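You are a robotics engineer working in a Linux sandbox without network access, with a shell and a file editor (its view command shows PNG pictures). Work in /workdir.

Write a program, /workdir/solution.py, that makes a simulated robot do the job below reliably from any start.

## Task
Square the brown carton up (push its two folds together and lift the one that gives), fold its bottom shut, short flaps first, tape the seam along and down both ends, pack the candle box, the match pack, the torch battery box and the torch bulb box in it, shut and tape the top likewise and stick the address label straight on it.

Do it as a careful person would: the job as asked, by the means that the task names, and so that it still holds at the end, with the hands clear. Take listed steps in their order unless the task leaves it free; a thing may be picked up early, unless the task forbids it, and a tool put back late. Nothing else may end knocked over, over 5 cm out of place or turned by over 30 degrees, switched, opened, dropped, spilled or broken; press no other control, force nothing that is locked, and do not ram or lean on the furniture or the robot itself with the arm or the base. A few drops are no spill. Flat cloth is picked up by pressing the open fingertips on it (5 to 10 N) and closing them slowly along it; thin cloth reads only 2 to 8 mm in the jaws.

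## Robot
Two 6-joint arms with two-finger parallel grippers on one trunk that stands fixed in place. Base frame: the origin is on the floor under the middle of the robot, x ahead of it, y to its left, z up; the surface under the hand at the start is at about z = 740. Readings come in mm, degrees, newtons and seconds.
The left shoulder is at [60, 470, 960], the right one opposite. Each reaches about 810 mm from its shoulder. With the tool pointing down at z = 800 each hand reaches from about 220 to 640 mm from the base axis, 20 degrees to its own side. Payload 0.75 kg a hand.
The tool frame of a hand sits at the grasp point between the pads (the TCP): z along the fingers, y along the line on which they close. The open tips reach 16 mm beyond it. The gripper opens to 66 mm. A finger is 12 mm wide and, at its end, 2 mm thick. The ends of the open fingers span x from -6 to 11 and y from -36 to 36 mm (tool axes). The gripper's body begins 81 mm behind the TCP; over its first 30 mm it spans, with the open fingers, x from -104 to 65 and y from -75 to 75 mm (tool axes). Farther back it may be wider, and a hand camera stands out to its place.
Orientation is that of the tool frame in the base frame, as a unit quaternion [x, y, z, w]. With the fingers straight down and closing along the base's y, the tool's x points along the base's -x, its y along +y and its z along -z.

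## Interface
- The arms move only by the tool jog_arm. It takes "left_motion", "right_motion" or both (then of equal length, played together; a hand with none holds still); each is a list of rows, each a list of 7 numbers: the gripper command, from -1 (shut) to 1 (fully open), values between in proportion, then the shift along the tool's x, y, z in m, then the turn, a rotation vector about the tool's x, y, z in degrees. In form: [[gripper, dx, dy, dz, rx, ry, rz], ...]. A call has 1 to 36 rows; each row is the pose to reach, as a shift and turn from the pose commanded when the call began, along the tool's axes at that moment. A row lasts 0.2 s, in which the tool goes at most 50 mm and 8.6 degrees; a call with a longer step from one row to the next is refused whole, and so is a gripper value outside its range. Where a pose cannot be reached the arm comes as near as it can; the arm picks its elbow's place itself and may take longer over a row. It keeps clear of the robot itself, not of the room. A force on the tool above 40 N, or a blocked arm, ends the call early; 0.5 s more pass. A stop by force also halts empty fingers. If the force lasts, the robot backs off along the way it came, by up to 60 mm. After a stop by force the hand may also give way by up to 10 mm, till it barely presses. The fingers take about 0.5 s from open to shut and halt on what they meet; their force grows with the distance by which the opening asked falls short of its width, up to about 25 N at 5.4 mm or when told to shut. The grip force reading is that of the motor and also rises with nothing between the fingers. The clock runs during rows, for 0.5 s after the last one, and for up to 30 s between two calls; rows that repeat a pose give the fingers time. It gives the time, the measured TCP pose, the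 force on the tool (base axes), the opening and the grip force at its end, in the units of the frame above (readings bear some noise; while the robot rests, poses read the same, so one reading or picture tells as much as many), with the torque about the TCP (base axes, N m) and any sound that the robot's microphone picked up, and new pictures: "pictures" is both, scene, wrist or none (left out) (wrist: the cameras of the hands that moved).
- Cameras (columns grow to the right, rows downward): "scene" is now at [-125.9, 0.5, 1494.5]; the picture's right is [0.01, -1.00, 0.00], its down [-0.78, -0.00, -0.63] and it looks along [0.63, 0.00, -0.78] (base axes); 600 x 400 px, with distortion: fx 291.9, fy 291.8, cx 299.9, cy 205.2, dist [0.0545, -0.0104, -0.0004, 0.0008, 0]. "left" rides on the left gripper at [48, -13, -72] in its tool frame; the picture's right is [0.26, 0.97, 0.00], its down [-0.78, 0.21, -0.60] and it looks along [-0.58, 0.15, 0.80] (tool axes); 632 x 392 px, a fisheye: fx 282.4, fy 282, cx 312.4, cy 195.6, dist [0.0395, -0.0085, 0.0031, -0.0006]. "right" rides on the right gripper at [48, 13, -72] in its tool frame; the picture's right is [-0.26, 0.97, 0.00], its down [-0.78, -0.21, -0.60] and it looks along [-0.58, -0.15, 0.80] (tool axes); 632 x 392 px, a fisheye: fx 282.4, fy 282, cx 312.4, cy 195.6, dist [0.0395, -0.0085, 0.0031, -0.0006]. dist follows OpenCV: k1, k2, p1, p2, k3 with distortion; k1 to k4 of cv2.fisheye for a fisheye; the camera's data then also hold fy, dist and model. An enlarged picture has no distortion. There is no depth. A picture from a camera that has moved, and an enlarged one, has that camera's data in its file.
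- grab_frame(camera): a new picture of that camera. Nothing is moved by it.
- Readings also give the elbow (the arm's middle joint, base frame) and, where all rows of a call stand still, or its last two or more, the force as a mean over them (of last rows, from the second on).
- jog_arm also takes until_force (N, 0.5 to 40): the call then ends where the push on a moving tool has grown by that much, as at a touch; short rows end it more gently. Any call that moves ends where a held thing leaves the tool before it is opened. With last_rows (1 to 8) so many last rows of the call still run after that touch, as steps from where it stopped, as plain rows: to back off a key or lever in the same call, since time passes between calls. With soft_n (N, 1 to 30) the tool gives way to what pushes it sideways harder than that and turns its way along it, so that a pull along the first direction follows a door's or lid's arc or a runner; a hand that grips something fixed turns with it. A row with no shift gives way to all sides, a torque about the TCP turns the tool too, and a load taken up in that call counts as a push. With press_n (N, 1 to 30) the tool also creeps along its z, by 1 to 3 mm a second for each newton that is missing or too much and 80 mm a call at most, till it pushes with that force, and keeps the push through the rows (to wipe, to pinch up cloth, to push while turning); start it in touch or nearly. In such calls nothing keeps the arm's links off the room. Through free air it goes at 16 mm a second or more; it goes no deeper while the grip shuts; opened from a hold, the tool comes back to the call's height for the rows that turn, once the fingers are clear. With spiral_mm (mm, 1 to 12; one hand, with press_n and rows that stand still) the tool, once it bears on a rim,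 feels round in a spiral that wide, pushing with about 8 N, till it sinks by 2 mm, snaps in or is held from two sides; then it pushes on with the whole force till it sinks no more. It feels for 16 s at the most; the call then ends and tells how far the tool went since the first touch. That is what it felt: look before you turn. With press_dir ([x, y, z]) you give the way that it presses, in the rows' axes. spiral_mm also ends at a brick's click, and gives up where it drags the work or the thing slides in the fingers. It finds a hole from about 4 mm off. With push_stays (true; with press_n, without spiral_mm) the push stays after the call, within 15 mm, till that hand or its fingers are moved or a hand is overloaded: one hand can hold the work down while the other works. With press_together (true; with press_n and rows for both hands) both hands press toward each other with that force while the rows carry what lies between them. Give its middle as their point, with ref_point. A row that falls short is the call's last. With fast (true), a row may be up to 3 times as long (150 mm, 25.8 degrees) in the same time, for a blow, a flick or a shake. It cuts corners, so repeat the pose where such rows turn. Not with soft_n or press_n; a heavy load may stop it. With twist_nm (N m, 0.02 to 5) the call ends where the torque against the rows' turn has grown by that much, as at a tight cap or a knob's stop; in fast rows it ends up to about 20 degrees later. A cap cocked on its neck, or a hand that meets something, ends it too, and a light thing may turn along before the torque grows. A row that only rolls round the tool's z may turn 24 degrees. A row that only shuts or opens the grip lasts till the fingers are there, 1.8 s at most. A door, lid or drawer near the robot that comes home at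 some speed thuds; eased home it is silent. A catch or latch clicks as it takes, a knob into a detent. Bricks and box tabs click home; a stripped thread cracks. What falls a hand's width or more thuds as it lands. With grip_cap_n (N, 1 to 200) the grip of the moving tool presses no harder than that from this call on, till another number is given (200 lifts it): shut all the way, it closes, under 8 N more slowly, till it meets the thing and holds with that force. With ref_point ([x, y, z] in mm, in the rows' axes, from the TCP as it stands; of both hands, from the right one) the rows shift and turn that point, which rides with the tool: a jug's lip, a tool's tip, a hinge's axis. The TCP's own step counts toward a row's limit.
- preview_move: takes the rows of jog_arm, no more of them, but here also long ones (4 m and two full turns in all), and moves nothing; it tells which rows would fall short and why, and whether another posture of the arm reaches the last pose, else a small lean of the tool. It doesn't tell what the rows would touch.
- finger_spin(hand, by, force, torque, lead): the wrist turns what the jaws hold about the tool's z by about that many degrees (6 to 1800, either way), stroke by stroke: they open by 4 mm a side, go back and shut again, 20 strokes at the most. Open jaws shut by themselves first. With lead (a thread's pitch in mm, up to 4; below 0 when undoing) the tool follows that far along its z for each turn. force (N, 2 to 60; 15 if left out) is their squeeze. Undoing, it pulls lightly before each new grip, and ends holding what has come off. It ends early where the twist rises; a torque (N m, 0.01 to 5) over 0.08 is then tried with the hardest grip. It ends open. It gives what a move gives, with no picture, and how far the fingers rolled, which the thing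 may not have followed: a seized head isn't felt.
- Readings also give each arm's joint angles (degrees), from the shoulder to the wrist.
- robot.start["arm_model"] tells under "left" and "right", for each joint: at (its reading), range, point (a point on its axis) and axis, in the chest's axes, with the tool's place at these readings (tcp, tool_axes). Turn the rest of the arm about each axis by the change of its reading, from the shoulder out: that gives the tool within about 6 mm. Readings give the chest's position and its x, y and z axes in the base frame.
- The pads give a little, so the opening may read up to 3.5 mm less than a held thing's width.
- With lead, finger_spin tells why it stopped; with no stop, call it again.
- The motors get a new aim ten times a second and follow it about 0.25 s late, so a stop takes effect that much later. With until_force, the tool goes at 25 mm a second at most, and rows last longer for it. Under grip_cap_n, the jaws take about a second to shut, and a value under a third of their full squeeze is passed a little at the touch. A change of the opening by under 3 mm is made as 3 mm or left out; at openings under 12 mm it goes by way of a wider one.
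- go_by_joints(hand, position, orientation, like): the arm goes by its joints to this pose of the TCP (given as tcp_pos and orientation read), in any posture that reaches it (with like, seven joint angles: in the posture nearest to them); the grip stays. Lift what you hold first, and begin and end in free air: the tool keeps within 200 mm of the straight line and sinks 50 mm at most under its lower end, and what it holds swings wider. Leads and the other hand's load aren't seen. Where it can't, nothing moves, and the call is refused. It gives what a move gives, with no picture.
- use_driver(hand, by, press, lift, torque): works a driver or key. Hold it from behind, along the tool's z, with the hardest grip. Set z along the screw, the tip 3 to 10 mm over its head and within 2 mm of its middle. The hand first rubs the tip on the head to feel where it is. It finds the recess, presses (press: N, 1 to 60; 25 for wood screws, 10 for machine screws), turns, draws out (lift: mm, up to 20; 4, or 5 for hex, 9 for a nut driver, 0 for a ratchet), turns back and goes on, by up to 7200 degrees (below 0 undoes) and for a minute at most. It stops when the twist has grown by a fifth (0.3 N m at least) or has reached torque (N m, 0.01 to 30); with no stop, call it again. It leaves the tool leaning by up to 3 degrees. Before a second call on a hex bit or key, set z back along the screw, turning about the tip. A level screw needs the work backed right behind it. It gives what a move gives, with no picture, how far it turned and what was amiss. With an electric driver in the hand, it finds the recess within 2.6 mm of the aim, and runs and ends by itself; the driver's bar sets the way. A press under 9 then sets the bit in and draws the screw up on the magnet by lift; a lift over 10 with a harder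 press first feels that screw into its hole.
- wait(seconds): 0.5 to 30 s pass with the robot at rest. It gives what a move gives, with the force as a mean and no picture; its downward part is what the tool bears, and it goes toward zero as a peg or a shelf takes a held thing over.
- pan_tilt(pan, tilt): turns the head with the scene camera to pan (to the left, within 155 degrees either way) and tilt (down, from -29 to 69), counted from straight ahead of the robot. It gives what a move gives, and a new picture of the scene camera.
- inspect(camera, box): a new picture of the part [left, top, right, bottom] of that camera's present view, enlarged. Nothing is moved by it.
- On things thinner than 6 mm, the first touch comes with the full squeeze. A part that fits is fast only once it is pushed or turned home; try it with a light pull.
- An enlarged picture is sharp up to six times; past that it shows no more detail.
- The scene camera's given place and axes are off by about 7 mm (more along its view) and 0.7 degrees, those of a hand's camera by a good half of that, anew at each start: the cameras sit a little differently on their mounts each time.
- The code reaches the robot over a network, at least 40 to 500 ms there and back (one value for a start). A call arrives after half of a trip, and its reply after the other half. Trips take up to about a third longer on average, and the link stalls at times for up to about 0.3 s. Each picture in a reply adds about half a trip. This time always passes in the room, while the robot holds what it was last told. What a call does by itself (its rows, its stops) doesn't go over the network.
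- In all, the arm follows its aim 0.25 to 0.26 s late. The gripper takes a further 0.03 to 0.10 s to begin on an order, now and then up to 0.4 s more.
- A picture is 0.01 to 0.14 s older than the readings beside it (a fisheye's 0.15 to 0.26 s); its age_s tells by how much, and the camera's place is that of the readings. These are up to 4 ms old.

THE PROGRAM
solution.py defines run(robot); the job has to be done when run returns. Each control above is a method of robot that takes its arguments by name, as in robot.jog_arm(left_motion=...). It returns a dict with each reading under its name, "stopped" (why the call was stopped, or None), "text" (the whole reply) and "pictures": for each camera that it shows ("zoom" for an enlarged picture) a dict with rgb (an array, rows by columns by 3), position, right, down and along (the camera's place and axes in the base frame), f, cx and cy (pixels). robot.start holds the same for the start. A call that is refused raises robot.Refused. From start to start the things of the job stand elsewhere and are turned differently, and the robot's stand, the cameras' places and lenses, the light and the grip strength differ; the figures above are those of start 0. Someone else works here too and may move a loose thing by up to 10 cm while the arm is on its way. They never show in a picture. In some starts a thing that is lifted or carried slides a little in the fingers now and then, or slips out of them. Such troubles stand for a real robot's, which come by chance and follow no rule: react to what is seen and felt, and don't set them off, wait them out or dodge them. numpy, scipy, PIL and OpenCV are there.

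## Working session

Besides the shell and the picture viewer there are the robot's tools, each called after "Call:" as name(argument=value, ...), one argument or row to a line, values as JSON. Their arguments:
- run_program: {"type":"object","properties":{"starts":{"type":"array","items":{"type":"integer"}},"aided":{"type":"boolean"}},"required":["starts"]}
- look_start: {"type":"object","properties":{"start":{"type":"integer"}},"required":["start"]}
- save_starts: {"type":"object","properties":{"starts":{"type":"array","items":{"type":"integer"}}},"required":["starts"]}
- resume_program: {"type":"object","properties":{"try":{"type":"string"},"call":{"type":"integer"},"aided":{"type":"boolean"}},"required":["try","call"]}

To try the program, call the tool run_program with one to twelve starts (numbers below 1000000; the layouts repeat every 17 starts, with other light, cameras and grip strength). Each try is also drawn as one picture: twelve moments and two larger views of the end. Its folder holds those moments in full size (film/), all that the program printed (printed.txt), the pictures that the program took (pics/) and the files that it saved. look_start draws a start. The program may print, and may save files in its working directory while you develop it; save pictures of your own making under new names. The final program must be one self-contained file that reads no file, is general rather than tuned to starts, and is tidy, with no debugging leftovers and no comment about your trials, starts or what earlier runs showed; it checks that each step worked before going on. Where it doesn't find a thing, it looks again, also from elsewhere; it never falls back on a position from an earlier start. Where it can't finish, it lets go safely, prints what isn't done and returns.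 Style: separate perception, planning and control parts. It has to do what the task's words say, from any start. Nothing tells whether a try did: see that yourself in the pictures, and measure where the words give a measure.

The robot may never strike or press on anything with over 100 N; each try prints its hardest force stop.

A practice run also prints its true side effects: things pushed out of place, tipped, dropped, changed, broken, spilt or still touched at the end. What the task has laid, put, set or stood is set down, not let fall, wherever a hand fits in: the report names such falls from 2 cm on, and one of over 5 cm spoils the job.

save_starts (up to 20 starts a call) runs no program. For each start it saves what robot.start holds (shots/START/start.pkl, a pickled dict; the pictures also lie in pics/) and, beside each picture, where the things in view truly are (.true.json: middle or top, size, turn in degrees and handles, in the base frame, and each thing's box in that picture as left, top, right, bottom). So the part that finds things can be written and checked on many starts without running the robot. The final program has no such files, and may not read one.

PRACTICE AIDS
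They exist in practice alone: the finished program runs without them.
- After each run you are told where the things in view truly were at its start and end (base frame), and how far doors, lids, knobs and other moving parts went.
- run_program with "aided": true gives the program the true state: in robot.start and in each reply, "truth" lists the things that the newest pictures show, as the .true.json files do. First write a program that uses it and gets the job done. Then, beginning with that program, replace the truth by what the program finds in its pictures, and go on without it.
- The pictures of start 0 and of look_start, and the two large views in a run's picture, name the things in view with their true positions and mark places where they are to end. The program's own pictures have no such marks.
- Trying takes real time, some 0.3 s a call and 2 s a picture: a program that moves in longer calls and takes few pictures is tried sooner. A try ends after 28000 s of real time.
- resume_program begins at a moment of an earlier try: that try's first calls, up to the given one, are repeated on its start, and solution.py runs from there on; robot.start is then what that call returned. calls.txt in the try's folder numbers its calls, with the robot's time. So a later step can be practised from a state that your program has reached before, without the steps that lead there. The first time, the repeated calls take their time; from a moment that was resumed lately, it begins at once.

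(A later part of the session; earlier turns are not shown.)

```bash
cd /workdir && cat src/35_eyes.py src/38_plan.py src/39_boxes.py
```

```text
# -------------------------------------------------------- perception: looking

HEAD_TURNS = (-12, 52), (12, 46), (-36, 46)     # pan and tilt: the usual one, and others to look again from
TABLE_TOP = np.array(list(product((215, 680), (-860, 400), (TABLE,))))

# x, y, z and tilt of poses in which the head camera sees the fingertips and every joint turns a good deal.
SHOWN = {'left': ((420, 260, 885, -130, 20, 0), (330, 240, 935, -113, 75, -45), (265, 150, 1050, -150, 55, 0),
                  (250, 170, 1060, -95, 70, 0), (390, -60, 900, -115, 30, 0), (250, -103, 916, -141, 40, 0),
                  (250, -200, 915, -107, 55, 0), (258, -190, 1050, -110, 75, 0)),
         'right': ((420, -480, 896, 140, 30, 0), (390, -500, 912, 75, 40, 0), (240, -430, 1040, 85, 60, 0),
                   (266, -245, 1047, 150, 40, 0), (420, -250, 900, 120, 25, 0), (280, -142, 925, 90, 40, -45),
                   (259, 59, 902, 127, 40, 0), (250, -20, 1060, 120, 75, -45))}


class Eyes:
    """Finds things with the head camera."""

    def __init__(self, control):
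        self.control, self.mount, self.white = control, np.zeros(6), np.ones(3)
        self.turn(*HEAD_TURNS[0])
        view = self.look([TABLE_TOP], 0)
        table = view.tinted((-.35, -.07), (-.45, -.12)) & (view.light > 50)
        if table.mean() < .03:
            raise Failed('the table is not in sight')
        self.white = np.median(view.rgb[table], axis=0) / np.exp(np.insert(TABLE_TINT, 1, 0))

    def turn(self, pan, tilt):
        self.wide = Camera(self.control.call('pan_tilt', pan=pan, tilt=tilt)['pictures']['scene'], self.mount)

    def look(self, bodies, margin):
        """An enlarged picture of these bodies with so many millimetres round them."""
        points = np.vstack(bodies)
        pixels, size = self.wide.project(points), vec(600, 400)
        extent = np.ptp(pixels, axis=0) + 2 * margin * self.wide.pixels_per_mm(points.mean(axis=0))
        half = size / 2 * np.clip((extent / size).max(), 1 / 6, 1)
        middle = np.clip((pixels.min(axis=0) + pixels.max(axis=0)) / 2, half, size - half)
        box = [int(round(x)) for x in (*(middle - half), *(middle + half))]
        return View(self.control.robot.inspect(camera='scene', box=box)['pictures']['zoom'], self.mount, self.white)

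    def calibrate(self):
        """Shows the camera each hand in a number of poses, so that arms and camera come to agree."""
        arms, sightings = (self.control.left, self.control.right), []
        for arm in arms:
            for shown in SHOWN[arm.side]:
                path = [(*pose, 1) for pose in arm.swing((vec(*shown[:3]), tilt(*shown[3:])))]
                self.control.go({arm: path}, speed=45, turn=8, pause=1)
                view = self.look(finger_ends(arm.pose), 50)
                sightings += [(view, arm.side, arm.q, *tip) for tip in find_fingertips(view, arm.pose).items()]
            self.control.park(arm)
        self.mount, offsets, misses = solve_calibration(sightings)
        self.wide.place(self.mount)
        log('calibration', len(misses), np.median(misses).round(2), misses.max().round(1), self.mount, offsets['left'], offsets['right'])
        for arm in arms:
            if sum(miss < 2.5 for miss, sighting in zip(misses, sightings) if sighting[1] == arm.side) < 7:
                raise Failed(f'the {arm.side} fingertips were not seen well enough')
            arm.correct(offsets[arm.side])

    def table_top(self):
        """The outline of the table, as far as it is seen."""
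        view = self.look([TABLE_TOP], 0)
        top = cv2.morphologyEx(np.uint8(view.table() & (view.light > .6)), cv2.MORPH_OPEN, np.ones((5, 5)))
        _, parts, sizes, _ = cv2.connectedComponentsWithStats(top)
        large = (sizes[parts, cv2.CC_STAT_AREA] > top.sum() / 10) & (top > 0)
        return np.float32(view.on_level(cv2.convexHull(cv2.findNonZero(np.uint8(large)))[:, 0], 0)[:, :2])

    def check(self, model, expected):
        """The numbers of a thing that should be about as expected but may have been moved; None if it is not seen."""
        view = self.look(model.shape(expected), 45)
        values = measure(view, model, [vec(*expected), *search(view, model, expected, (0, -8, 8))[:1]])
        return self.around(model, expected, 150, range(-40, 41, 10)) if values is None else values

    def around(self, model, values, margin, turns):
        values = search(self.look(model.shape(values), margin), model, values, turns)[0]
        view = self.look(model.shape(values), 45)
        return measure(view, model, search(view, model, values, turns)[:3])

    def find(self, model, expected=None, held=False):
        """Finds a thing: where it is expected, then all over the table with the head turned and,
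        unless they hold it, the hands aside."""
        values = None if expected is None else self.check(model, expected)
        start = model.usual if expected is None else expected
        turns = range(-model.period // 2, model.period // 2, 10)
        for index, head in enumerate(HEAD_TURNS):
            if values is not None:
                break
            if not held:
                self.control.park(self.control.right, self.control.left)
            if index:
                self.turn(*head)
            values = self.around(model, search(self.look([TABLE_TOP], 0), model, start, turns)[0], 90, turns)
            if index:
                self.turn(*HEAD_TURNS[0])
        if values is None:
            raise Failed(f'the {model.name} was not found')
        values[2] = start[2] + wrap(values[2] - start[2], model.period)
        return values

# ------------------------------------------------------------------ planning

FINGERS = [(x, y * (35 + (16 - z) / 4), z) for x in (-8, 12) for y in (-1, 1) for z in (16, -4, -30, -55)]
PALM = [*product((-22, 22), (-75, -38, 0, 38, 75), (-81, -111)), *product((-104, -65), (-24, 24), (-81, -135)),
        *product((40, 65), (-30, 30), (-62, -111)), *product((-35, 35), (-35, 35), (-150, -200))]
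HAND_POINTS = np.array(FINGERS + PALM, float)


def freedom(side, pose):
    """Degrees or millimetres that a pose leaves to the arm's limits."""
    stretch = np.linalg.norm(pose[0] - HAND * pose[1][:, 2] - SHOULDER[side])
    q = postures(side, pose)[0]
    return min(margin(q) - 6, ARM_REACH - stretch, stretch - 215)


def clearance(side, pose, blocks):
    """How far the hand and the forearm stay from these blocks and from the robot's base plate."""
    wrist = pose[0] - HAND * pose[1][:, 2]
    q = postures(side, pose)[0] * MIRROR[side]
    forearm = rot(Z, q[0]) @ rot(Y, q[1] + q[2]) @ Z
    points = np.vstack([pose[0] + HAND_POINTS @ pose[1].T,
                        [wrist - k * forearm - 28 * Z for k in range(0, 301, 40)]])
    return min(block.distance(points) for block in [BASE_PLATE, *blocks])


class Grasp:
    """A way to take a box from above by its long sides. The hand leans along the box towards one end;
    for more reach it may be turned or canted against the box, which the closing jaws then set straight."""

    def __init__(self, side, end, lean, roll=0, turn=0, cant=0):
        self.side, self.end, self.lean, self.roll, self.turn, self.cant = side, end, lean, roll, turn, cant

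    def holding(self, box, turn=0, cant=0):
        R = tilt(box.frame.yaw + 90 * self.end + turn, self.lean) @ rot(X, cant) @ rot(Z, self.roll)
        return by_tip(box.frame.at(0, 0, box.size[2] - 22), R, (2.5, 0, 14))

    def taking(self, box):
        return self.holding(box, self.turn, self.cant)

    def cost(self):
        return abs(self.lean - 12) / 2 + abs(self.turn) + 2 * abs(self.cant) + self.roll / 30

    def fits(self, box):
        return box.size[0] / cos(self.turn) + 14 * sin(abs(self.turn)) + 20 * sin(abs(self.cant)) < 59

    def is_free(self, pose, blocks, room):
        return (all(freedom(self.side, shifted(pose, Z * up)) > 0 for up in (0, 70))
                and clearance(self.side, pose, blocks) > room)


def grasps(side):
    choices = product((1, -1), (12, 0, 22, 32, 42), (0, 180), (0, -11, 11, -22, 22, -32, 32), (0, -12, 12))
    return sorted((Grasp(side, *choice) for choice in choices), key=Grasp.cost)


def plan_transfer(side, box, places, blocks):
    """The plainest grasp that takes a box to one of these places, and that place; or None."""
    for room in (10, 3):
        for grasp in grasps(side):
            if grasp.fits(box) and grasp.is_free(grasp.taking(box), blocks, room):
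                for place in places:
                    if grasp.is_free(grasp.holding(Block(place, box.size)), blocks, room):
                        return grasp, place
    return None


def dragging(side, box):
    """The pose in which the shut fingertips rest on a box."""
    top = box.frame.at(0, 0, box.size[2])
    return by_tip(top, tilt(azimuth(top - SHOULDER[side]), 42))


# Across the middle of the carton, clear of the short flaps' sweep: s, t, height of the support, the hand's lean.
PACKING = {'torch bulb box': (-28, 0, 7, 8), 'candle box': (23, 0, 7, 8),
           'match pack': (4, -35, 43, 2), 'torch battery box': (4, 41, 43, 15)}
LOWER_LAYER = 'torch bulb box', 'candle box'


class Site:
    """Where on the table the work is done, and what stands about."""

    def __init__(self, table, feeder):
        self.table, self.feeder, self.boxes = table, feeder, {}
        edge = next((x for x in range(200, 340) if self.on_table([(x, -300), (x, 80)], 0)), None)
        if edge is None:
            raise Failed('the table is out of reach')
        # Both hands reach the standing carton here, and the gun can pass over it.
        self.work = Frame((max(355, edge + 95), -190), -43)
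        self.blank = Frame((max(355, edge + 75), -235), -87)
        # Here the left hand leaves a box for the right one, pointing to the right shoulder.
        x = max(268, edge + 42)
        relay = vec(x, SHOULDER['right'][1] + np.sqrt(584 ** 2 - (x - SHOULDER['right'][0]) ** 2), 0)
        self.relay = Frame(relay, azimuth(relay - SHOULDER['right']) - 90)
        self.relay_zone = Block(self.relay, (110, 135, 200))
        self.zones = [self.relay_zone, Block(Frame((self.work.centre[0] + 10, -190), 0), (420, 380, 200))]

    def on_table(self, points, margin):
        return all(cv2.pointPolygonTest(self.table, (float(p[0]), float(p[1])), True) > margin for p in points)

    def blocks(self, *but):
        return [self.feeder] + [box for name, box in self.boxes.items() if name not in but]

    def carton_blocks(self):
        return [Block(self.work, (240, 170, UPRIGHT + FLAP)), Block(self.work, (234, 280, 165))]

    def at_relay(self):
        return [name for name, box in self.boxes.items() if np.linalg.norm(box.frame.centre - self.relay.centre) < 15]

    def relay_places(self, turns):
        return [Frame(self.relay.centre, self.relay.yaw + turn + half) for turn in turns for half in (0, 180)]

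    def parking_places(self, name):
        """Free places for a box on the left, the farthest left first, with the box about in line with the left arm."""
        box, blocks, places = self.boxes[name], self.blocks(name), []
        for y, x, turn in product(range(380, 59, -20), range(260, 561, 20), (0, -30, 30, 60, 90)):
            place = Block(Frame((x, y), azimuth(vec(x, y, 0) - SHOULDER['left']) + 90 + turn), box.size)
            if (self.on_table(place.corners(), 12) and all(place.gap(zone) > 9 for zone in self.zones)
                    and all(place.gap(block) > 27 for block in blocks)):
                places += [place.frame, Frame((x, y), place.frame.yaw + 180)]
                if len(places) > 24:
                    break
        return places

    def plan_relay(self, name):
        return plan_transfer('left', self.boxes[name], self.relay_places((0, -10, 10)),
                             self.blocks(name, *self.at_relay()) + self.carton_blocks())

    def in_the_way(self):
        """The boxes that lie in a zone or that the standing carton would shut in; one may wait at the relay."""
        waiting = self.at_relay()
        names = [name for name, box in self.boxes.items()
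                 if name not in waiting and any(box.gap(zone) < 0 for zone in self.zones)]
        names = names or [name for name in self.boxes if not self.plan_relay(name)]
        return names + [name for name in waiting if names or name not in LOWER_LAYER]

    def plan_clearing(self, name):
        """Takes a box to the left, or with the right hand to where the left one gets it."""
        box, blocks = self.boxes[name], self.blocks(name)
        plans = [(plan_transfer('left', box, self.parking_places(name), blocks), 0)]
        if not self.at_relay() and all(self.relay_zone.gap(block) > 0 for block in blocks):
            plans.append((plan_transfer('right', box, self.relay_places((0, -20, 20, -45, 45, 90)), blocks), 20))
        plans = [(plan[0].cost() + detour, index, plan) for index, (plan, detour) in enumerate(plans) if plan]
        return min(plans)[2] if plans else None

    def plan_drag(self, name):
        """For a box that no hand can take: the side whose hand can slide it nearer, and the shift; or None."""
        box, blocks = self.boxes[name], self.blocks(name)
        for length, turn, side in product((90, 60, 35), (0, -20, 20, -40, 40, -60, 60), SHOULDER):
            shift = heading(azimuth(SHOULDER[side] - box.frame.centre) + turn) * length
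            way = [Block(Frame(box.frame.centre + shift * k, box.frame.yaw), box.size) for k in np.linspace(0, 1, 7)]
            if all(freedom(side, shifted(dragging(side, step), Z * 30)) > 0 and clearance(side, dragging(side, step), blocks) > 5
                   and all(step.gap(block) >= min(10, box.gap(block)) for block in blocks) for step in way):
                return side, shift
        return None

# ------------------------------------------------------------ the job's steps

class Job:
    """The robot, and where the things were last seen."""

    def __init__(self, control):
        self.control = control
        control.park(control.right, control.left)
        self.eyes = Eyes(control)
        self.eyes.calibrate()
        self.gun, self.label = self.see(GunModel()), self.see(LabelModel())
        self.site = Site(self.eyes.table_top(), Block(Frame(self.label.at(0, 14), self.label.yaw), (122, 146, 76)))
        for name in BOXES:
            self.see_box(name)
        self.carton, self.opening = None, 2.        # how far the walls of the lying carton stand up
        self.height, self.flaps = None, None        # of the standing carton: its upper creases and flaps
        self.travel_height = 900

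    def see(self, model, expected=None):
        values = self.eyes.find(model, expected and (*expected.centre[:2], expected.yaw))
        return Frame(values, values[2])

    def see_box(self, name):
        known = self.site.boxes.get(name)
        self.site.boxes[name] = Block(self.see(BoxModel(name, self.gun), known and known.frame), BOXES[name])
        return self.site.boxes[name]

    def see_lying(self, model):
        values = self.eyes.find(model, self.carton and (*self.carton.centre[:2], self.carton.yaw, self.opening, 0))
        self.carton, self.opening = Frame(values, values[2]), values[3]
        return self.carton

    def see_standing(self, held=False, **flaps):
        """Looks at the standing carton; flaps names those that have been bent since, with their angles."""
        carton = self.carton
        self.flaps.update(flaps)
        model = StandingModel(self.height, [5] + [10 if angle < 70 else 1 for angle in self.flaps.values()])
        values = self.eyes.find(model, (*carton.centre[:2], carton.yaw, carton.skew, *self.flaps.values()), held)
        self.carton, self.flaps = Frame(values, *values[2:4]), dict(zip(WALLS, values[4:]))
        return self.carton


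def holds(arm, box):
    return box.size[0] - 6 < arm.width < box.size[0] + 4


def take_box(job, name, plan):
    """Picks a box up with the grasp that plan(name) gives; returns the arm, the grasp and the planned place."""
    control, site = job.control, job.site
    for _ in range(5):
        box, planned = site.boxes[name], plan(name)
        if not planned:
            raise Failed(f'no hand can get at the {name}')
        grasp, place = planned
        arm = getattr(control, grasp.side)
        control.park(control.other(arm))
        control.travel(arm, shifted(grasp.taking(box), Z * 70), job.travel_height, 1)
        if not job.see_box(name).frame.is_near(box.frame, 10, 8):
            continue
        box = site.boxes[name]
        control.travel(arm, shifted(grasp.taking(box), Z * 70), job.travel_height, 1)
        control.reach({arm: [shifted(grasp.taking(box), Z * 35)]}, within=1.5, speed=15)
        cut = control.move({arm: [grasp.taking(box)]}, speed=8, free=False)
        if not cut and arm.error()[2] < 6:
            control.move({arm: [(*grasp.taking(box), -1), grasp.holding(box)]}, turn=3, free=False, pause=6, grip_cap_n=BOX_GRIP)
            arms('took ' + name, arm)
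            if holds(arm, box):
                return arm, grasp, place
        control.grip(arm, 1)
        control.lift_off(arm, Z * 70)
        control.park(arm)
        job.see_box(name)
    raise Failed(f'the {name} could not be picked up')


def carry(job, arm, box, pose, height):
    """Brings the held box over a pose at this height and sets it down there; returns whether it arrived."""
    control = job.control
    way = arm.way_over(pose, height)
    control.move({arm: way}, speed=22)
    if not holds(arm, box) or np.linalg.norm(arm.pose[0] - way[-1][0]) > 20:
        control.grip(arm, 1)
        return False
    control.reach({arm: [shifted(pose, Z * min(60, height - pose[0][2]))]}, within=1.5, speed=15)
    control.move({arm: [shifted(pose, Z * 15)]}, speed=10, free=False)
    control.move({arm: [pose]}, speed=5, free=False, pause=1); arms('set', arm)
    arrived = holds(arm, box) and abs(arm.error()[2]) < 14
    control.grip(arm, min(1, (box.size[0] + 7) / 33 - 1))
    control.move({arm: [shifted(arm.goal, Z * 45)]}, speed=10, free=False)
    return arrived


def transfer(job, name, plan):
    """Moves a box to another place on the table and finds it there."""
    site = job.site
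    arm, grasp, place = take_box(job, name, plan)
    box, there = site.boxes[name], Block(place, site.boxes[name].size)
    way = [Block(box.frame.towards(place, k), (box.size[1], box.size[1], 1)) for k in np.linspace(0, 1, 9)]
    height = 95 if any(site.feeder.gap(step) < 0 for step in way) else 55
    pose = shifted(grasp.holding(there), Z * 1)
    site.boxes[name] = there
    if not carry(job, arm, box, pose, pose[0][2] + height):
        job.control.park(arm)
        job.see_box(name)


def drag_box(job, name):
    """Slides a box under the fingertips to where a hand may take it."""
    control, (side, shift) = job.control, job.site.plan_drag(name)
    arm, box = getattr(control, side), job.site.boxes[name]
    control.park(control.other(arm))
    control.travel(arm, shifted(dragging(side, box), Z * 30), job.travel_height, -1)
    if job.see_box(name).frame.is_near(box.frame, 10, 20) and not control.is_parked(arm):
        control.reach({arm: [shifted(dragging(side, box), Z * 10)]})
        control.press(arm, -Z, 3)
        arm.push = Z * -4, TIP
        control.shift(arm, shift, speed=8, free=False)
        control.lift_off(arm, Z * 80)
        job.site.boxes[name] = Block(Frame(box.frame.centre + shift, box.frame.yaw), box.size)
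        job.see_box(name)


def move_aside(job, names):
    """Moves one of these boxes, if one can be moved."""
    site = job.site
    for name in names:
        if site.plan_clearing(name):
            return transfer(job, name, site.plan_clearing)
    for name in names:
        if name not in site.at_relay() and site.plan_drag(name):
            return drag_box(job, name)
    raise Failed(f'the {names[0]} cannot be moved out of the way')


def clear_work_place(job):
    """Moves the boxes that lie where the carton will be handled."""
    for _ in range(14):
        names = job.site.in_the_way()
        if not names:
            return job.control.park(job.control.right, job.control.left)
        move_aside(job, sorted(names, key=lambda name: -job.site.boxes[name].frame.centre[1]))
    raise Failed('the work place could not be cleared')


def pack(job):
    """The left hand brings each box within reach of the right one, which lowers it into the carton."""
    control, site = job.control, job.site
    for name, (s, t, support, lean) in PACKING.items():
        def plan(name):
            box = site.boxes[name]
            options = [Grasp('right', end, lean) for end in (1, -1)]
            options = [grasp for grasp in options if grasp.is_free(grasp.taking(box), site.blocks(name) + site.carton_blocks(), 0)]
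            return (options[0], None) if options else None

        for _ in range(4):
            if plan(name):
                break
            transfer(job, name, site.plan_relay)
        control.park(control.left, height=job.travel_height)
        carton = job.see_standing()
        arm, grasp, _ = take_box(job, name, plan)
        box = site.boxes.pop(name)
        place = Frame(carton.at(s, t), carton.yaw + 90 - 90 * grasp.end)
        pose = shifted(grasp.holding(Block(place, box.size)), Z * (support + 5))
        if not carry(job, arm, box, pose, TABLE + UPRIGHT + FLAP + 50):
            raise Failed(f'the {name} did not get into the carton')
        control.park(arm, height=990); peek(carton.at(0, 0, 60), 45); log(name, ii(carton.local(vec(*RB.truth[name]['centre']))), RB.truth[name]['yaw'] - carton.yaw, RB.truth[name]['tilt'])
```

```bash
cd /workdir && cat src/40_square.py src/41_turn.py src/42_flaps.py
```

```text
LOWER_TIP = vec(3.5, -33, 16)       # of the open hand that is rolled by a quarter turn


def drag_blank(job):
    """Slides the flat carton under the fingertips to where both hands can work on it."""
    control, target, flat = job.control, job.site.blank, LyingModel(play=(.5, .5))
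    for _ in range(7):
        blank = job.see_lying(flat)
        if blank.is_near(target, 18, 7):
            return

        def hand(arm, s):
            point = blank.at(s, 0, 40)
            return by_tip(point, tilt(azimuth(point - SHOULDER[arm.side]), 45 if arm is control.left else 15))

        spots, to = {control.right: 200, control.left: -75}, target
        if freedom('left', hand(control.left, -75)) < 10:
            spots, to = {control.right: 80}, Frame(target.centre, blank.yaw)
        for arm, s in spots.items():
            control.travel(arm, hand(arm, s), job.travel_height, -1)
        if not job.see_lying(flat).is_near(blank, 12, 5):
            continue
        for arm, s in spots.items():
            control.travel(arm, hand(arm, s), job.travel_height)
            control.shift(arm, Z * -18)
            control.press(arm, -Z, 3)
            arm.push = Z * -6, TIP
        way = [blank.towards(to, k) for k in np.linspace(0, 1, 6)]
        control.move({arm: [shifted(arm.goal, frame.at(s, 0) - blank.at(s, 0)) for frame in way]
                      for arm, s in spots.items()}, speed=8, free=False); arms('dragged', *spots)
        for arm in spots:
            control.lift_off(arm, Z * 110)
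        job.carton = to
    raise Failed('the flat carton could not be slid into place')


def rising_fold(carton, opening, radius=160):
    """The fold that rises as the lying carton opens."""
    return carton.at(115 + radius * cos(opening), 0, 3.5 + radius * sin(opening))


def lifting(carton, point, lean=25):
    return by_tip(point, tilt(carton.yaw + 180, lean, 90), LOWER_TIP)


def squeeze_folds(job):
    """Pushes the right fold towards the left one, which the left fingers stop, and lifts it until it gives.
    The thin edges of the fingertips meet both folds at half their height, where they give most easily."""
    control, left, right = job.control, job.control.left, job.control.right

    def stop(height):
        return by_tip(job.carton.at(-124, 0, height), tilt(job.carton.yaw, 38, -90))

    blank = job.carton
    control.travel(right, lifting(blank, blank.at(288, 0, 45)), job.travel_height, 1)
    control.travel(left, stop(45), job.travel_height, -1)
    if not job.see_lying(LyingModel(play=(.5, .5))).is_near(blank, 15, 6):
        return False
    blank = job.carton
    control.reach({left: [stop(8)], right: [lifting(blank, blank.at(286, 0, 9))]}, speed=12, within=1.5)
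    control.press(left, -Z, 5); log('down', left.point(), right.point(LOWER_TIP))
    control.shift(right, blank.e1 * -28, speed=5, free=False); arms('push', left, right); log(blank.local(right.point(LOWER_TIP)))
    for step in [blank.e1 * -14 + Z * 28] + [blank.e1 * -7 + Z * 2] * 6:
        if control.shift(right, step, speed=4, free=False):
            break
        arms('more', left, right); log(blank.local(right.point(LOWER_TIP)))
        values = job.eyes.check(LyingModel(play=(10, 5)), (*blank.centre[:2], blank.yaw, 8, 2))
        if values is not None and values[3] > 8:
            job.carton = Frame(values, values[2])
            return True
    return False


def overbend(job):
    """Takes the fold that gave up and over, so far beyond upright that the walls spring back to square."""
    control, left, right, carton = job.control, job.control.left, job.control.right, job.carton

    def reached():
        s, _, z = carton.local(right.point(LOWER_TIP)) - carton.local(rising_fold(carton, 0, 0))
        return np.degrees(np.arctan2(z, s))

    def press_on(opening, force):
        """Moves on along the arc while pressing on the wall, which keeps the carton from sliding."""
        start = reached()
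        inward = rising_fold(carton, 0, 0) - rising_fold(carton, (start + opening) / 2)
        right.goal = right.pose
        control.shift(right, rising_fold(carton, opening) - rising_fold(carton, start), speed=4, free=False, pause=3,
                      press_n=force, press_dir=[float(x) for x in right.order[1].T @ unit(inward)])
        arms('arc %d' % reached(), left, right); peek(carton.at(30, 0, 70), 66)

    control.go({right: [lifting(carton, rising_fold(carton, opening, radius), lean)
                        for opening, radius, lean in ((25, 145, 28), (45, 150, 32), (60, 153, 35), (75, 156, 35))]},
               speed=8, free=False); arms('arc %d' % reached(), left, right); peek(carton.at(30, 0, 70), 66)
    press_on(90, 12)
    control.press(right, -Z, 14, 4, push_stays=True)
    control.lift_off(left, Z * 30 - carton.e1 * 20)
    control.go({left: [shifted(left.pose, Z * 170 - carton.e1 * 150)]})
    press_on(108, 12)
    start, start_pose = rising_fold(carton, reached()), right.pose

    def onward(*places):
        return [shifted(start_pose, rising_fold(carton, *place) - start) for place in places]

    control.move({right: onward((120, 158), (130, 158), (136, 158))}, speed=6, free=False); arms('arc %d' % reached(), right); peek(carton.at(30, 0, 70), 66)
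    control.go({right: onward((125, 164), (110, 170), (90, 178), (75, 230))}, speed=10, free=False)
    job.opening = 85


def square_up(job):
    control = job.control
    for _ in range(4):
        drag_blank(job)
        if squeeze_folds(job):
            overbend(job)
        else:
            control.lift_off(control.right, job.carton.e1 * 30)
            control.lift_off(control.left, Z * 40)
        control.park(control.right, control.left)
        job.see_lying(LyingModel())
        if job.opening > 70:
            return
    raise Failed('the carton could not be squared up')


# ------------------------------------------------- steps: turning the carton

def rolled(frame, angle, length, clearance=0):
    """Middle and axes of a tube of this length that is rolled away from the robot over its long edges."""
    height = HALF_WIDE * abs(sin(angle)) + length / 2 * abs(cos(angle)) + clearance
    return frame.at(0, 0, height), rot(Z, frame.yaw) @ rot(X, -angle)


def quarter_turn(start, end, first, length):
    return [rolled(start.towards(end, k), first + 90 * k, length, 8 if k < 1 else 2) for k in np.linspace(0, 1, 10)[1:]]


def stand_up(job, length=TUBE):
    """Pinches the upper near flap of the lying carton and rolls it up onto its far end at the work place."""
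    control, arm = job.control, job.control.right

    def hand(body, dip, back=0):
        R = body[1] @ rot(X, -dip)
        return body[0] + body[1] @ vec(0, 1 - HALF_WIDE, 32 - length / 2) - back * R[:, 2], R

    for _ in range(4):
        before = job.carton
        lying = Frame(before.at(80 * cos(job.opening), 0), before.yaw)
        body = rolled(lying, 90, length)
        control.travel(arm, hand(body, 16, 70), TABLE + 220, .6)
        if not job.see_lying(LyingModel(length)).is_near(before, 6, 4):
            continue
        control.reach({arm: [hand(body, 16, 70)]})
        control.move({arm: [hand(body, 16)]}, speed=10, free=False, pause=1)
        if control.pinch(arm):
            break
        control.grip(arm, .6)
        control.go({arm: [hand(body, 16, 70)]})
    else:
        raise Failed('the flap of the lying carton was missed')
    path = quarter_turn(lying, job.site.work, 90, length)
    control.go({arm: [hand(body, dip) for body, dip in zip(path, np.linspace(14, 0, 9))]}, speed=12, turn=5, free=False); arms('stood', arm)
    control.grip(arm, 0)
    control.lift_off(arm, Z * 80)
    job.carton = Frame(job.site.work.centre, job.site.work.yaw, 90 - job.opening)
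    job.height, job.flaps, job.travel_height = length - FLAP, dict.fromkeys(WALLS, 0), TABLE + length + 50
    job.see_standing()


def hold_down(job, s, t, force):
    """The left fingertips press on the closed carton, from the left and out of the right hand's way."""
    control, arm = job.control, job.control.left
    pose = by_tip(job.carton.at(s, t, job.height + 2), tilt(-88, 70))
    control.travel(arm, shifted(pose, Z * 45), pose[0][2] + 50, -1)
    control.reach({arm: [shifted(pose, Z * 16)]})
    control.press(arm, -Z, force, 12, push_stays=True); arms('hold', arm)
    if abs(arm.pose[0][2] - pose[0][2] - 4) > 12:
        raise Failed('the left hand did not come to rest on the carton')


def let_go(job):
    """The left hand leaves the top of the carton."""
    arm = job.control.left
    job.control.lift_off(arm, Z * 50)
    job.control.go({arm: [shifted(arm.pose, vec(-5, 170, 20))]})


def lay_over(job, lying):
    """Pinches the right end of the near flap that the carton stands on and rolls it onto its back."""
    control, arm, carton, length = job.control, job.control.right, job.carton, job.height + 2

    def hand(body, s=97, back=0, slant=40):
        R = body[1] @ tilt(180, 90 - slant)
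        return body[0] + body[1] @ vec(s, 1 - HALF_WIDE, 30 - length / 2) - back * R[:, 2], R

    body = rolled(carton, 0, length)
    hold_down(job, -5, 40, 22)
    control.travel(arm, hand(body, 150, 15), TABLE + 150, 0)
    control.reach({arm: [hand(body, 150, 15)]}, speed=15)
    control.move({arm: [hand(body, 140), hand(body)]}, speed=5, free=False, pause=1)
    if not control.pinch(arm):
        raise Failed('the end of the near flap was missed')
    let_go(job)
    control.park(control.left)
    path = quarter_turn(carton, lying, 0, length)
    control.go({arm: [hand(body) for body in path]}, speed=12, turn=5, free=False)
    control.grip(arm, .3)
    away = hand(path[-1], 110, 45, 20)
    control.go({arm: [away, shifted(away, Z * 90)]}, speed=15, turn=8)
    job.carton, job.opening = Frame(lying.at(-20, 0), lying.yaw), 90
    job.see_lying(LyingModel(length, (3, .5)))


def turn_over(job):
    """Turns the carton from its open end onto its taped one."""
    length = job.height + 2
    lay_over(job, Frame(job.site.work.centre + (10, -10, 0), -75))
    stand_up(job, length)


# ------------------------------------------------------------- steps: flaps

CREASE_MOMENT = 230     # N mm with which a flap resists being folded

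# Stations of the fingertips as they push a flap: its angle, how far up it and how far off its outer face.
SHORT_FOLD = (20, 68, 5), (40, 66, 5), (60, 60, 5), (80, 52, 5), (100, 50, 5), (122, 48, 5), (85, 48, 10), (50, 50, 60)
LONG_FOLD = (10, 68, 6), (25, 66, 6), (40, 62, 6), (55, 58, 6), (70, 55, 6), (88, 52, 6)
FLARE = ((0, 58, -25), (0, 58, -7), (-20, 58, -7), (-40, 58, -7), (-55, 58, -7), (-70, 58, -7), (-82, 58, -7),
         (-50, 58, -15), (-30, 100, -25), (-20, 150, -25))


class Push:
    """How a hand pushes a flap: its axes by the flap's angle, and its place along the crease."""

    def __init__(self, job, arm, side, axes, aside=0, grip=-1):
        self.job, self.arm, self.side, self.axes, self.aside, self.grip = job, arm, side, axes, aside, grip
        self.tip = TIP + Y * 16.5 * (grip + 1)

    def pose(self, angle, radius, off):
        crease, out, along = self.job.carton.crease(self.side, self.job.height)
        return by_tip(on_flap(crease + self.aside * along, out, angle, radius, off), self.axes(angle), self.tip)

    def force(self, angle, radius, off):
        """What the fingertips exert at a station."""
        out = self.job.carton.crease(self.side, 0)[1]
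        bent = np.clip((angle - self.job.flaps[self.side]) / 20, -1, 1) * (abs(off) < 8)
        return -(out * cos(angle) + Z * sin(angle)) * bent * CREASE_MOMENT / radius


class Fork(Push):
    """A hand that has a flap between its jaws and turns with it; it leans along the crease."""

    def __init__(self, job, arm, side, lean=0, aside=0):
        def axes(angle):
            _, out, along = job.carton.crease(side, 0)
            return rot(np.cross(out, Z), 1.1 * angle) @ tilt(azimuth(along), lean)

        super().__init__(job, arm, side, axes, aside)
        self.grip = .5


def come_to_flaps(job, stations):
    """The hands come over their stations, {push: station}, look again and go down to them."""
    control = job.control

    def over(push):
        return raised(push.arm.side, push.pose(*stations[push]), job.travel_height)

    for _ in range(4):
        before = job.carton
        for push in stations:
            control.travel(push.arm, over(push), job.travel_height, push.grip)
        if job.see_standing().is_near(before, 15, 8):
            break
    for push in stations:
        if control.is_parked(push.arm):
            control.travel(push.arm, over(push), job.travel_height)
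    control.reach({push.arm: [over(push), push.pose(*station)] for push, station in stations.items()}, speed=15)


def pinch_flap(job, fork, radius):
    control, arm = job.control, fork.arm
    for _ in range(3):
        come_to_flaps(job, {fork: (job.flaps[fork.side], 100, 0)})
        control.move({arm: [fork.pose(job.flaps[fork.side], radius, 0)]}, speed=10, free=False)
        if control.pinch(arm):
            return
        control.grip(arm, fork.grip)
    raise Failed(f'the {fork.side} flap was missed')


def push_flaps(job, pushes, stations, backing=None):
    """Takes hands through stations; another arm may back the carton from the opposite side meanwhile."""
    backed = {backing: [backing.goal]} if backing else {}
    for station in stations:
        poses = {push.arm: [push.pose(*station)] for push in pushes}
        for push in pushes:
            push.arm.push = push.force(*station), push.tip
        if backing:
            backing.push = pushes[0].force(*station) * (-.7, -.7, 0), TIP
        job.control.track(poses | backed, speed=8); log('  ', station, [(ii(job.carton.local(a.pose[0]) - job.carton.local(p[0][0])), round(a.force[2])) for a, p in (poses | backed).items()], tnow())


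def lock_tube(job):
    """A push on a flap would shear the open tube flat. Bent inward in the jaws, the first flap holds it square."""
    control, arm = job.control, job.control.right
    fork = Fork(job, arm, 'right')
    pinch_flap(job, fork, 51)
    control.go({arm: [shifted(fork.pose(angle, 51, 0), Z * -angle / 15) for angle in (10, 20, 30, 44, 44, 44, 30, 20)]},
               turn=4, free=False)
    control.grip(arm, .3)
    control.go({arm: [fork.pose(20, 115, 0)]})
    job.flaps['right'] = 20


def straddling(job, side, height, width, outside):
    """The right hand with a short wall between its fingers, the outer one so far outside it."""
    crease, out, along = job.carton.crease(side, job.height)
    point = crease + out * (outside - width / 2) + 28 * along + height * Z
    return *by_tip(point, tilt(job.carton.yaw + 90, 25)), width / 33 - 1


def crease_short_flap(job, side):
    """The jaws take a wall and its half-folded flap between them and close, after which the flap stays level."""
    control, arm = job.control, job.control.right
    arm.push = -4 * Z, TIP
    control.go({arm: [straddling(job, side, 0, 66, 17), straddling(job, side, -12, 66, 15), straddling(job, side, -30, 66, 6)]},
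               speed=6, free=False); arms('crease', arm)
    if arm.error()[2] > 12:
        raise Failed(f'the fingers did not get round the {side} wall')
    for width in (40, 26, 19):
        control.move({arm: [straddling(job, side, -30, width, 2)]}, speed=8, free=False, pause=1)
    arms('crease', arm); peek(job.carton.at(0, 0, job.height), 60)
    job.flaps[side] = 88


def leave_short_flap(job, side):
    arm = job.control.right
    arm.push = None
    job.control.move({arm: [straddling(job, side, -30, 60, 6)]}, free=False, pause=2)
    job.control.go({arm: [straddling(job, side, 110, 66, 8)]}, speed=15, free=False)


def fold_short_flaps(job):
    """One hand folds a flap while the other keeps the carton from sliding."""
    control, left, right = job.control, job.control.left, job.control.right
    first = Push(job, right, 'right', lambda _: tilt(job.carton.yaw + 90, 25), 28, grip=1)
    second = Push(job, left, 'left', lambda _: tilt(job.carton.yaw, 46, 180), 10)
    come_to_flaps(job, {first: (min(job.flaps['right'], 10), 68, 30), second: (0, 68, 30)})
    control.go({left: [second.pose(0, 28, 14), second.pose(4, 28, 5)]}, speed=10, free=False)
    push_flaps(job, [first], SHORT_FOLD[:4], backing=left)
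    control.go({left: [second.pose(0, 68, 40)]})
    job.see_standing(held=True, right=80)
    crease_short_flap(job, 'right')
    job.see_standing(held=True)
    job.flaps['left'] = 0
    control.reach({left: [second.pose(0, 68, 20)]})
    push_flaps(job, [second], SHORT_FOLD)
    control.park(left)
    job.see_standing(held=True, left=70)
    leave_short_flap(job, 'right')
    control.travel(right, straddling(job, 'left', 110, 66, 15), job.travel_height)
    job.see_standing(held=True)
    control.reach({right: [straddling(job, 'left', height, 66, 15) for height in (110, 45)]}, speed=15)
    crease_short_flap(job, 'left')
    leave_short_flap(job, 'left')


def close_long_flaps(job):
    """The left jaws keep the carton at the work place by its far flap while the right hand folds the near one.
    Then the left fingers fold the far flap, spread over the seam and hold both."""
    control, left, right = job.control, job.control.left, job.control.right
    fork = Fork(job, left, 'far', 52, -42)
    first = Push(job, right, 'near', lambda angle: tilt(job.carton.yaw + 90, np.interp(angle, (-40, 25), (10, 35)), -90), 8)
    second = Push(job, left, 'far', lambda _: tilt(job.carton.yaw - 20, 52), -35)
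    control.park(right)
    pinch_flap(job, fork, 56)
    control.go({left: [fork.pose(job.flaps['far'] * share, 56, 0) for share in (.75, .5, .25, 0)]}, turn=4, free=False)
    job.carton = job.site.work
    control.reach({left: [fork.pose(0, 56, 0)]}, speed=6, turn=2)
    job.flaps['far'], flared = 0, job.flaps['near']
    control.travel(right, first.pose(flared, 68, 40), job.travel_height, -1)
    job.see_standing(held=True)
    push_flaps(job, [first], [(angle, 68, 6) for angle in np.arange(flared - 5, 0, 18)] + [*LONG_FOLD], backing=left)
    control.press(right, -Z, 12, 8, push_stays=True)
    control.grip(left, 1)
    control.go({left: [fork.pose(0, 105, 0), (*second.pose(0, 105, 50), -1), second.pose(0, 64, 50)]}, speed=15)
    job.see_standing(held=True, near=90)
    push_flaps(job, [second], [(-10, 68, 6), *LONG_FOLD])
    control.press(left, -Z, 5, 6); arms('pressed', left, right); log(job.carton.local(left.point()), job.carton.local(right.point()))
    carton, R = job.see_standing(held=True, far=90), second.axes(90)
    across = R[:, 1] * np.sign(R[:, 1] @ carton.e2)
    middle = left.point() - across * carton.local(left.point())[1] / (across @ carton.e2)
    left.push = -4 * Z, TIP
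    control.go({left: [(*by_tip(middle, rot(np.cross(across, Z), -8) @ R), .5)]}, speed=5, free=False, pause=3)
    control.go({left: [by_tip(middle, R)]}, free=False)
    control.press(left, -Z, 12, 8, push_stays=True); arms('hold', left); log(job.carton.local(left.point()))
    control.lift_off(right, Z * 80 - carton.e2 * 20)
    control.park(right)
    job.see_standing(held=True)


def flare(job):
    """Bends both long top flaps outward at once, so that a hand fits between them."""
    control, yaw = job.control, job.carton.yaw
    pushes = [Push(job, control.right, 'near', lambda _: tilt(yaw + 90, 25)),
              Push(job, control.left, 'far', lambda _: tilt(yaw - 12, 45))]
    come_to_flaps(job, dict.fromkeys(pushes, FLARE[0]))
    push_flaps(job, pushes, FLARE[1:])
    control.park(control.right, control.left)
    job.see_standing(near=-42, far=-42)
```

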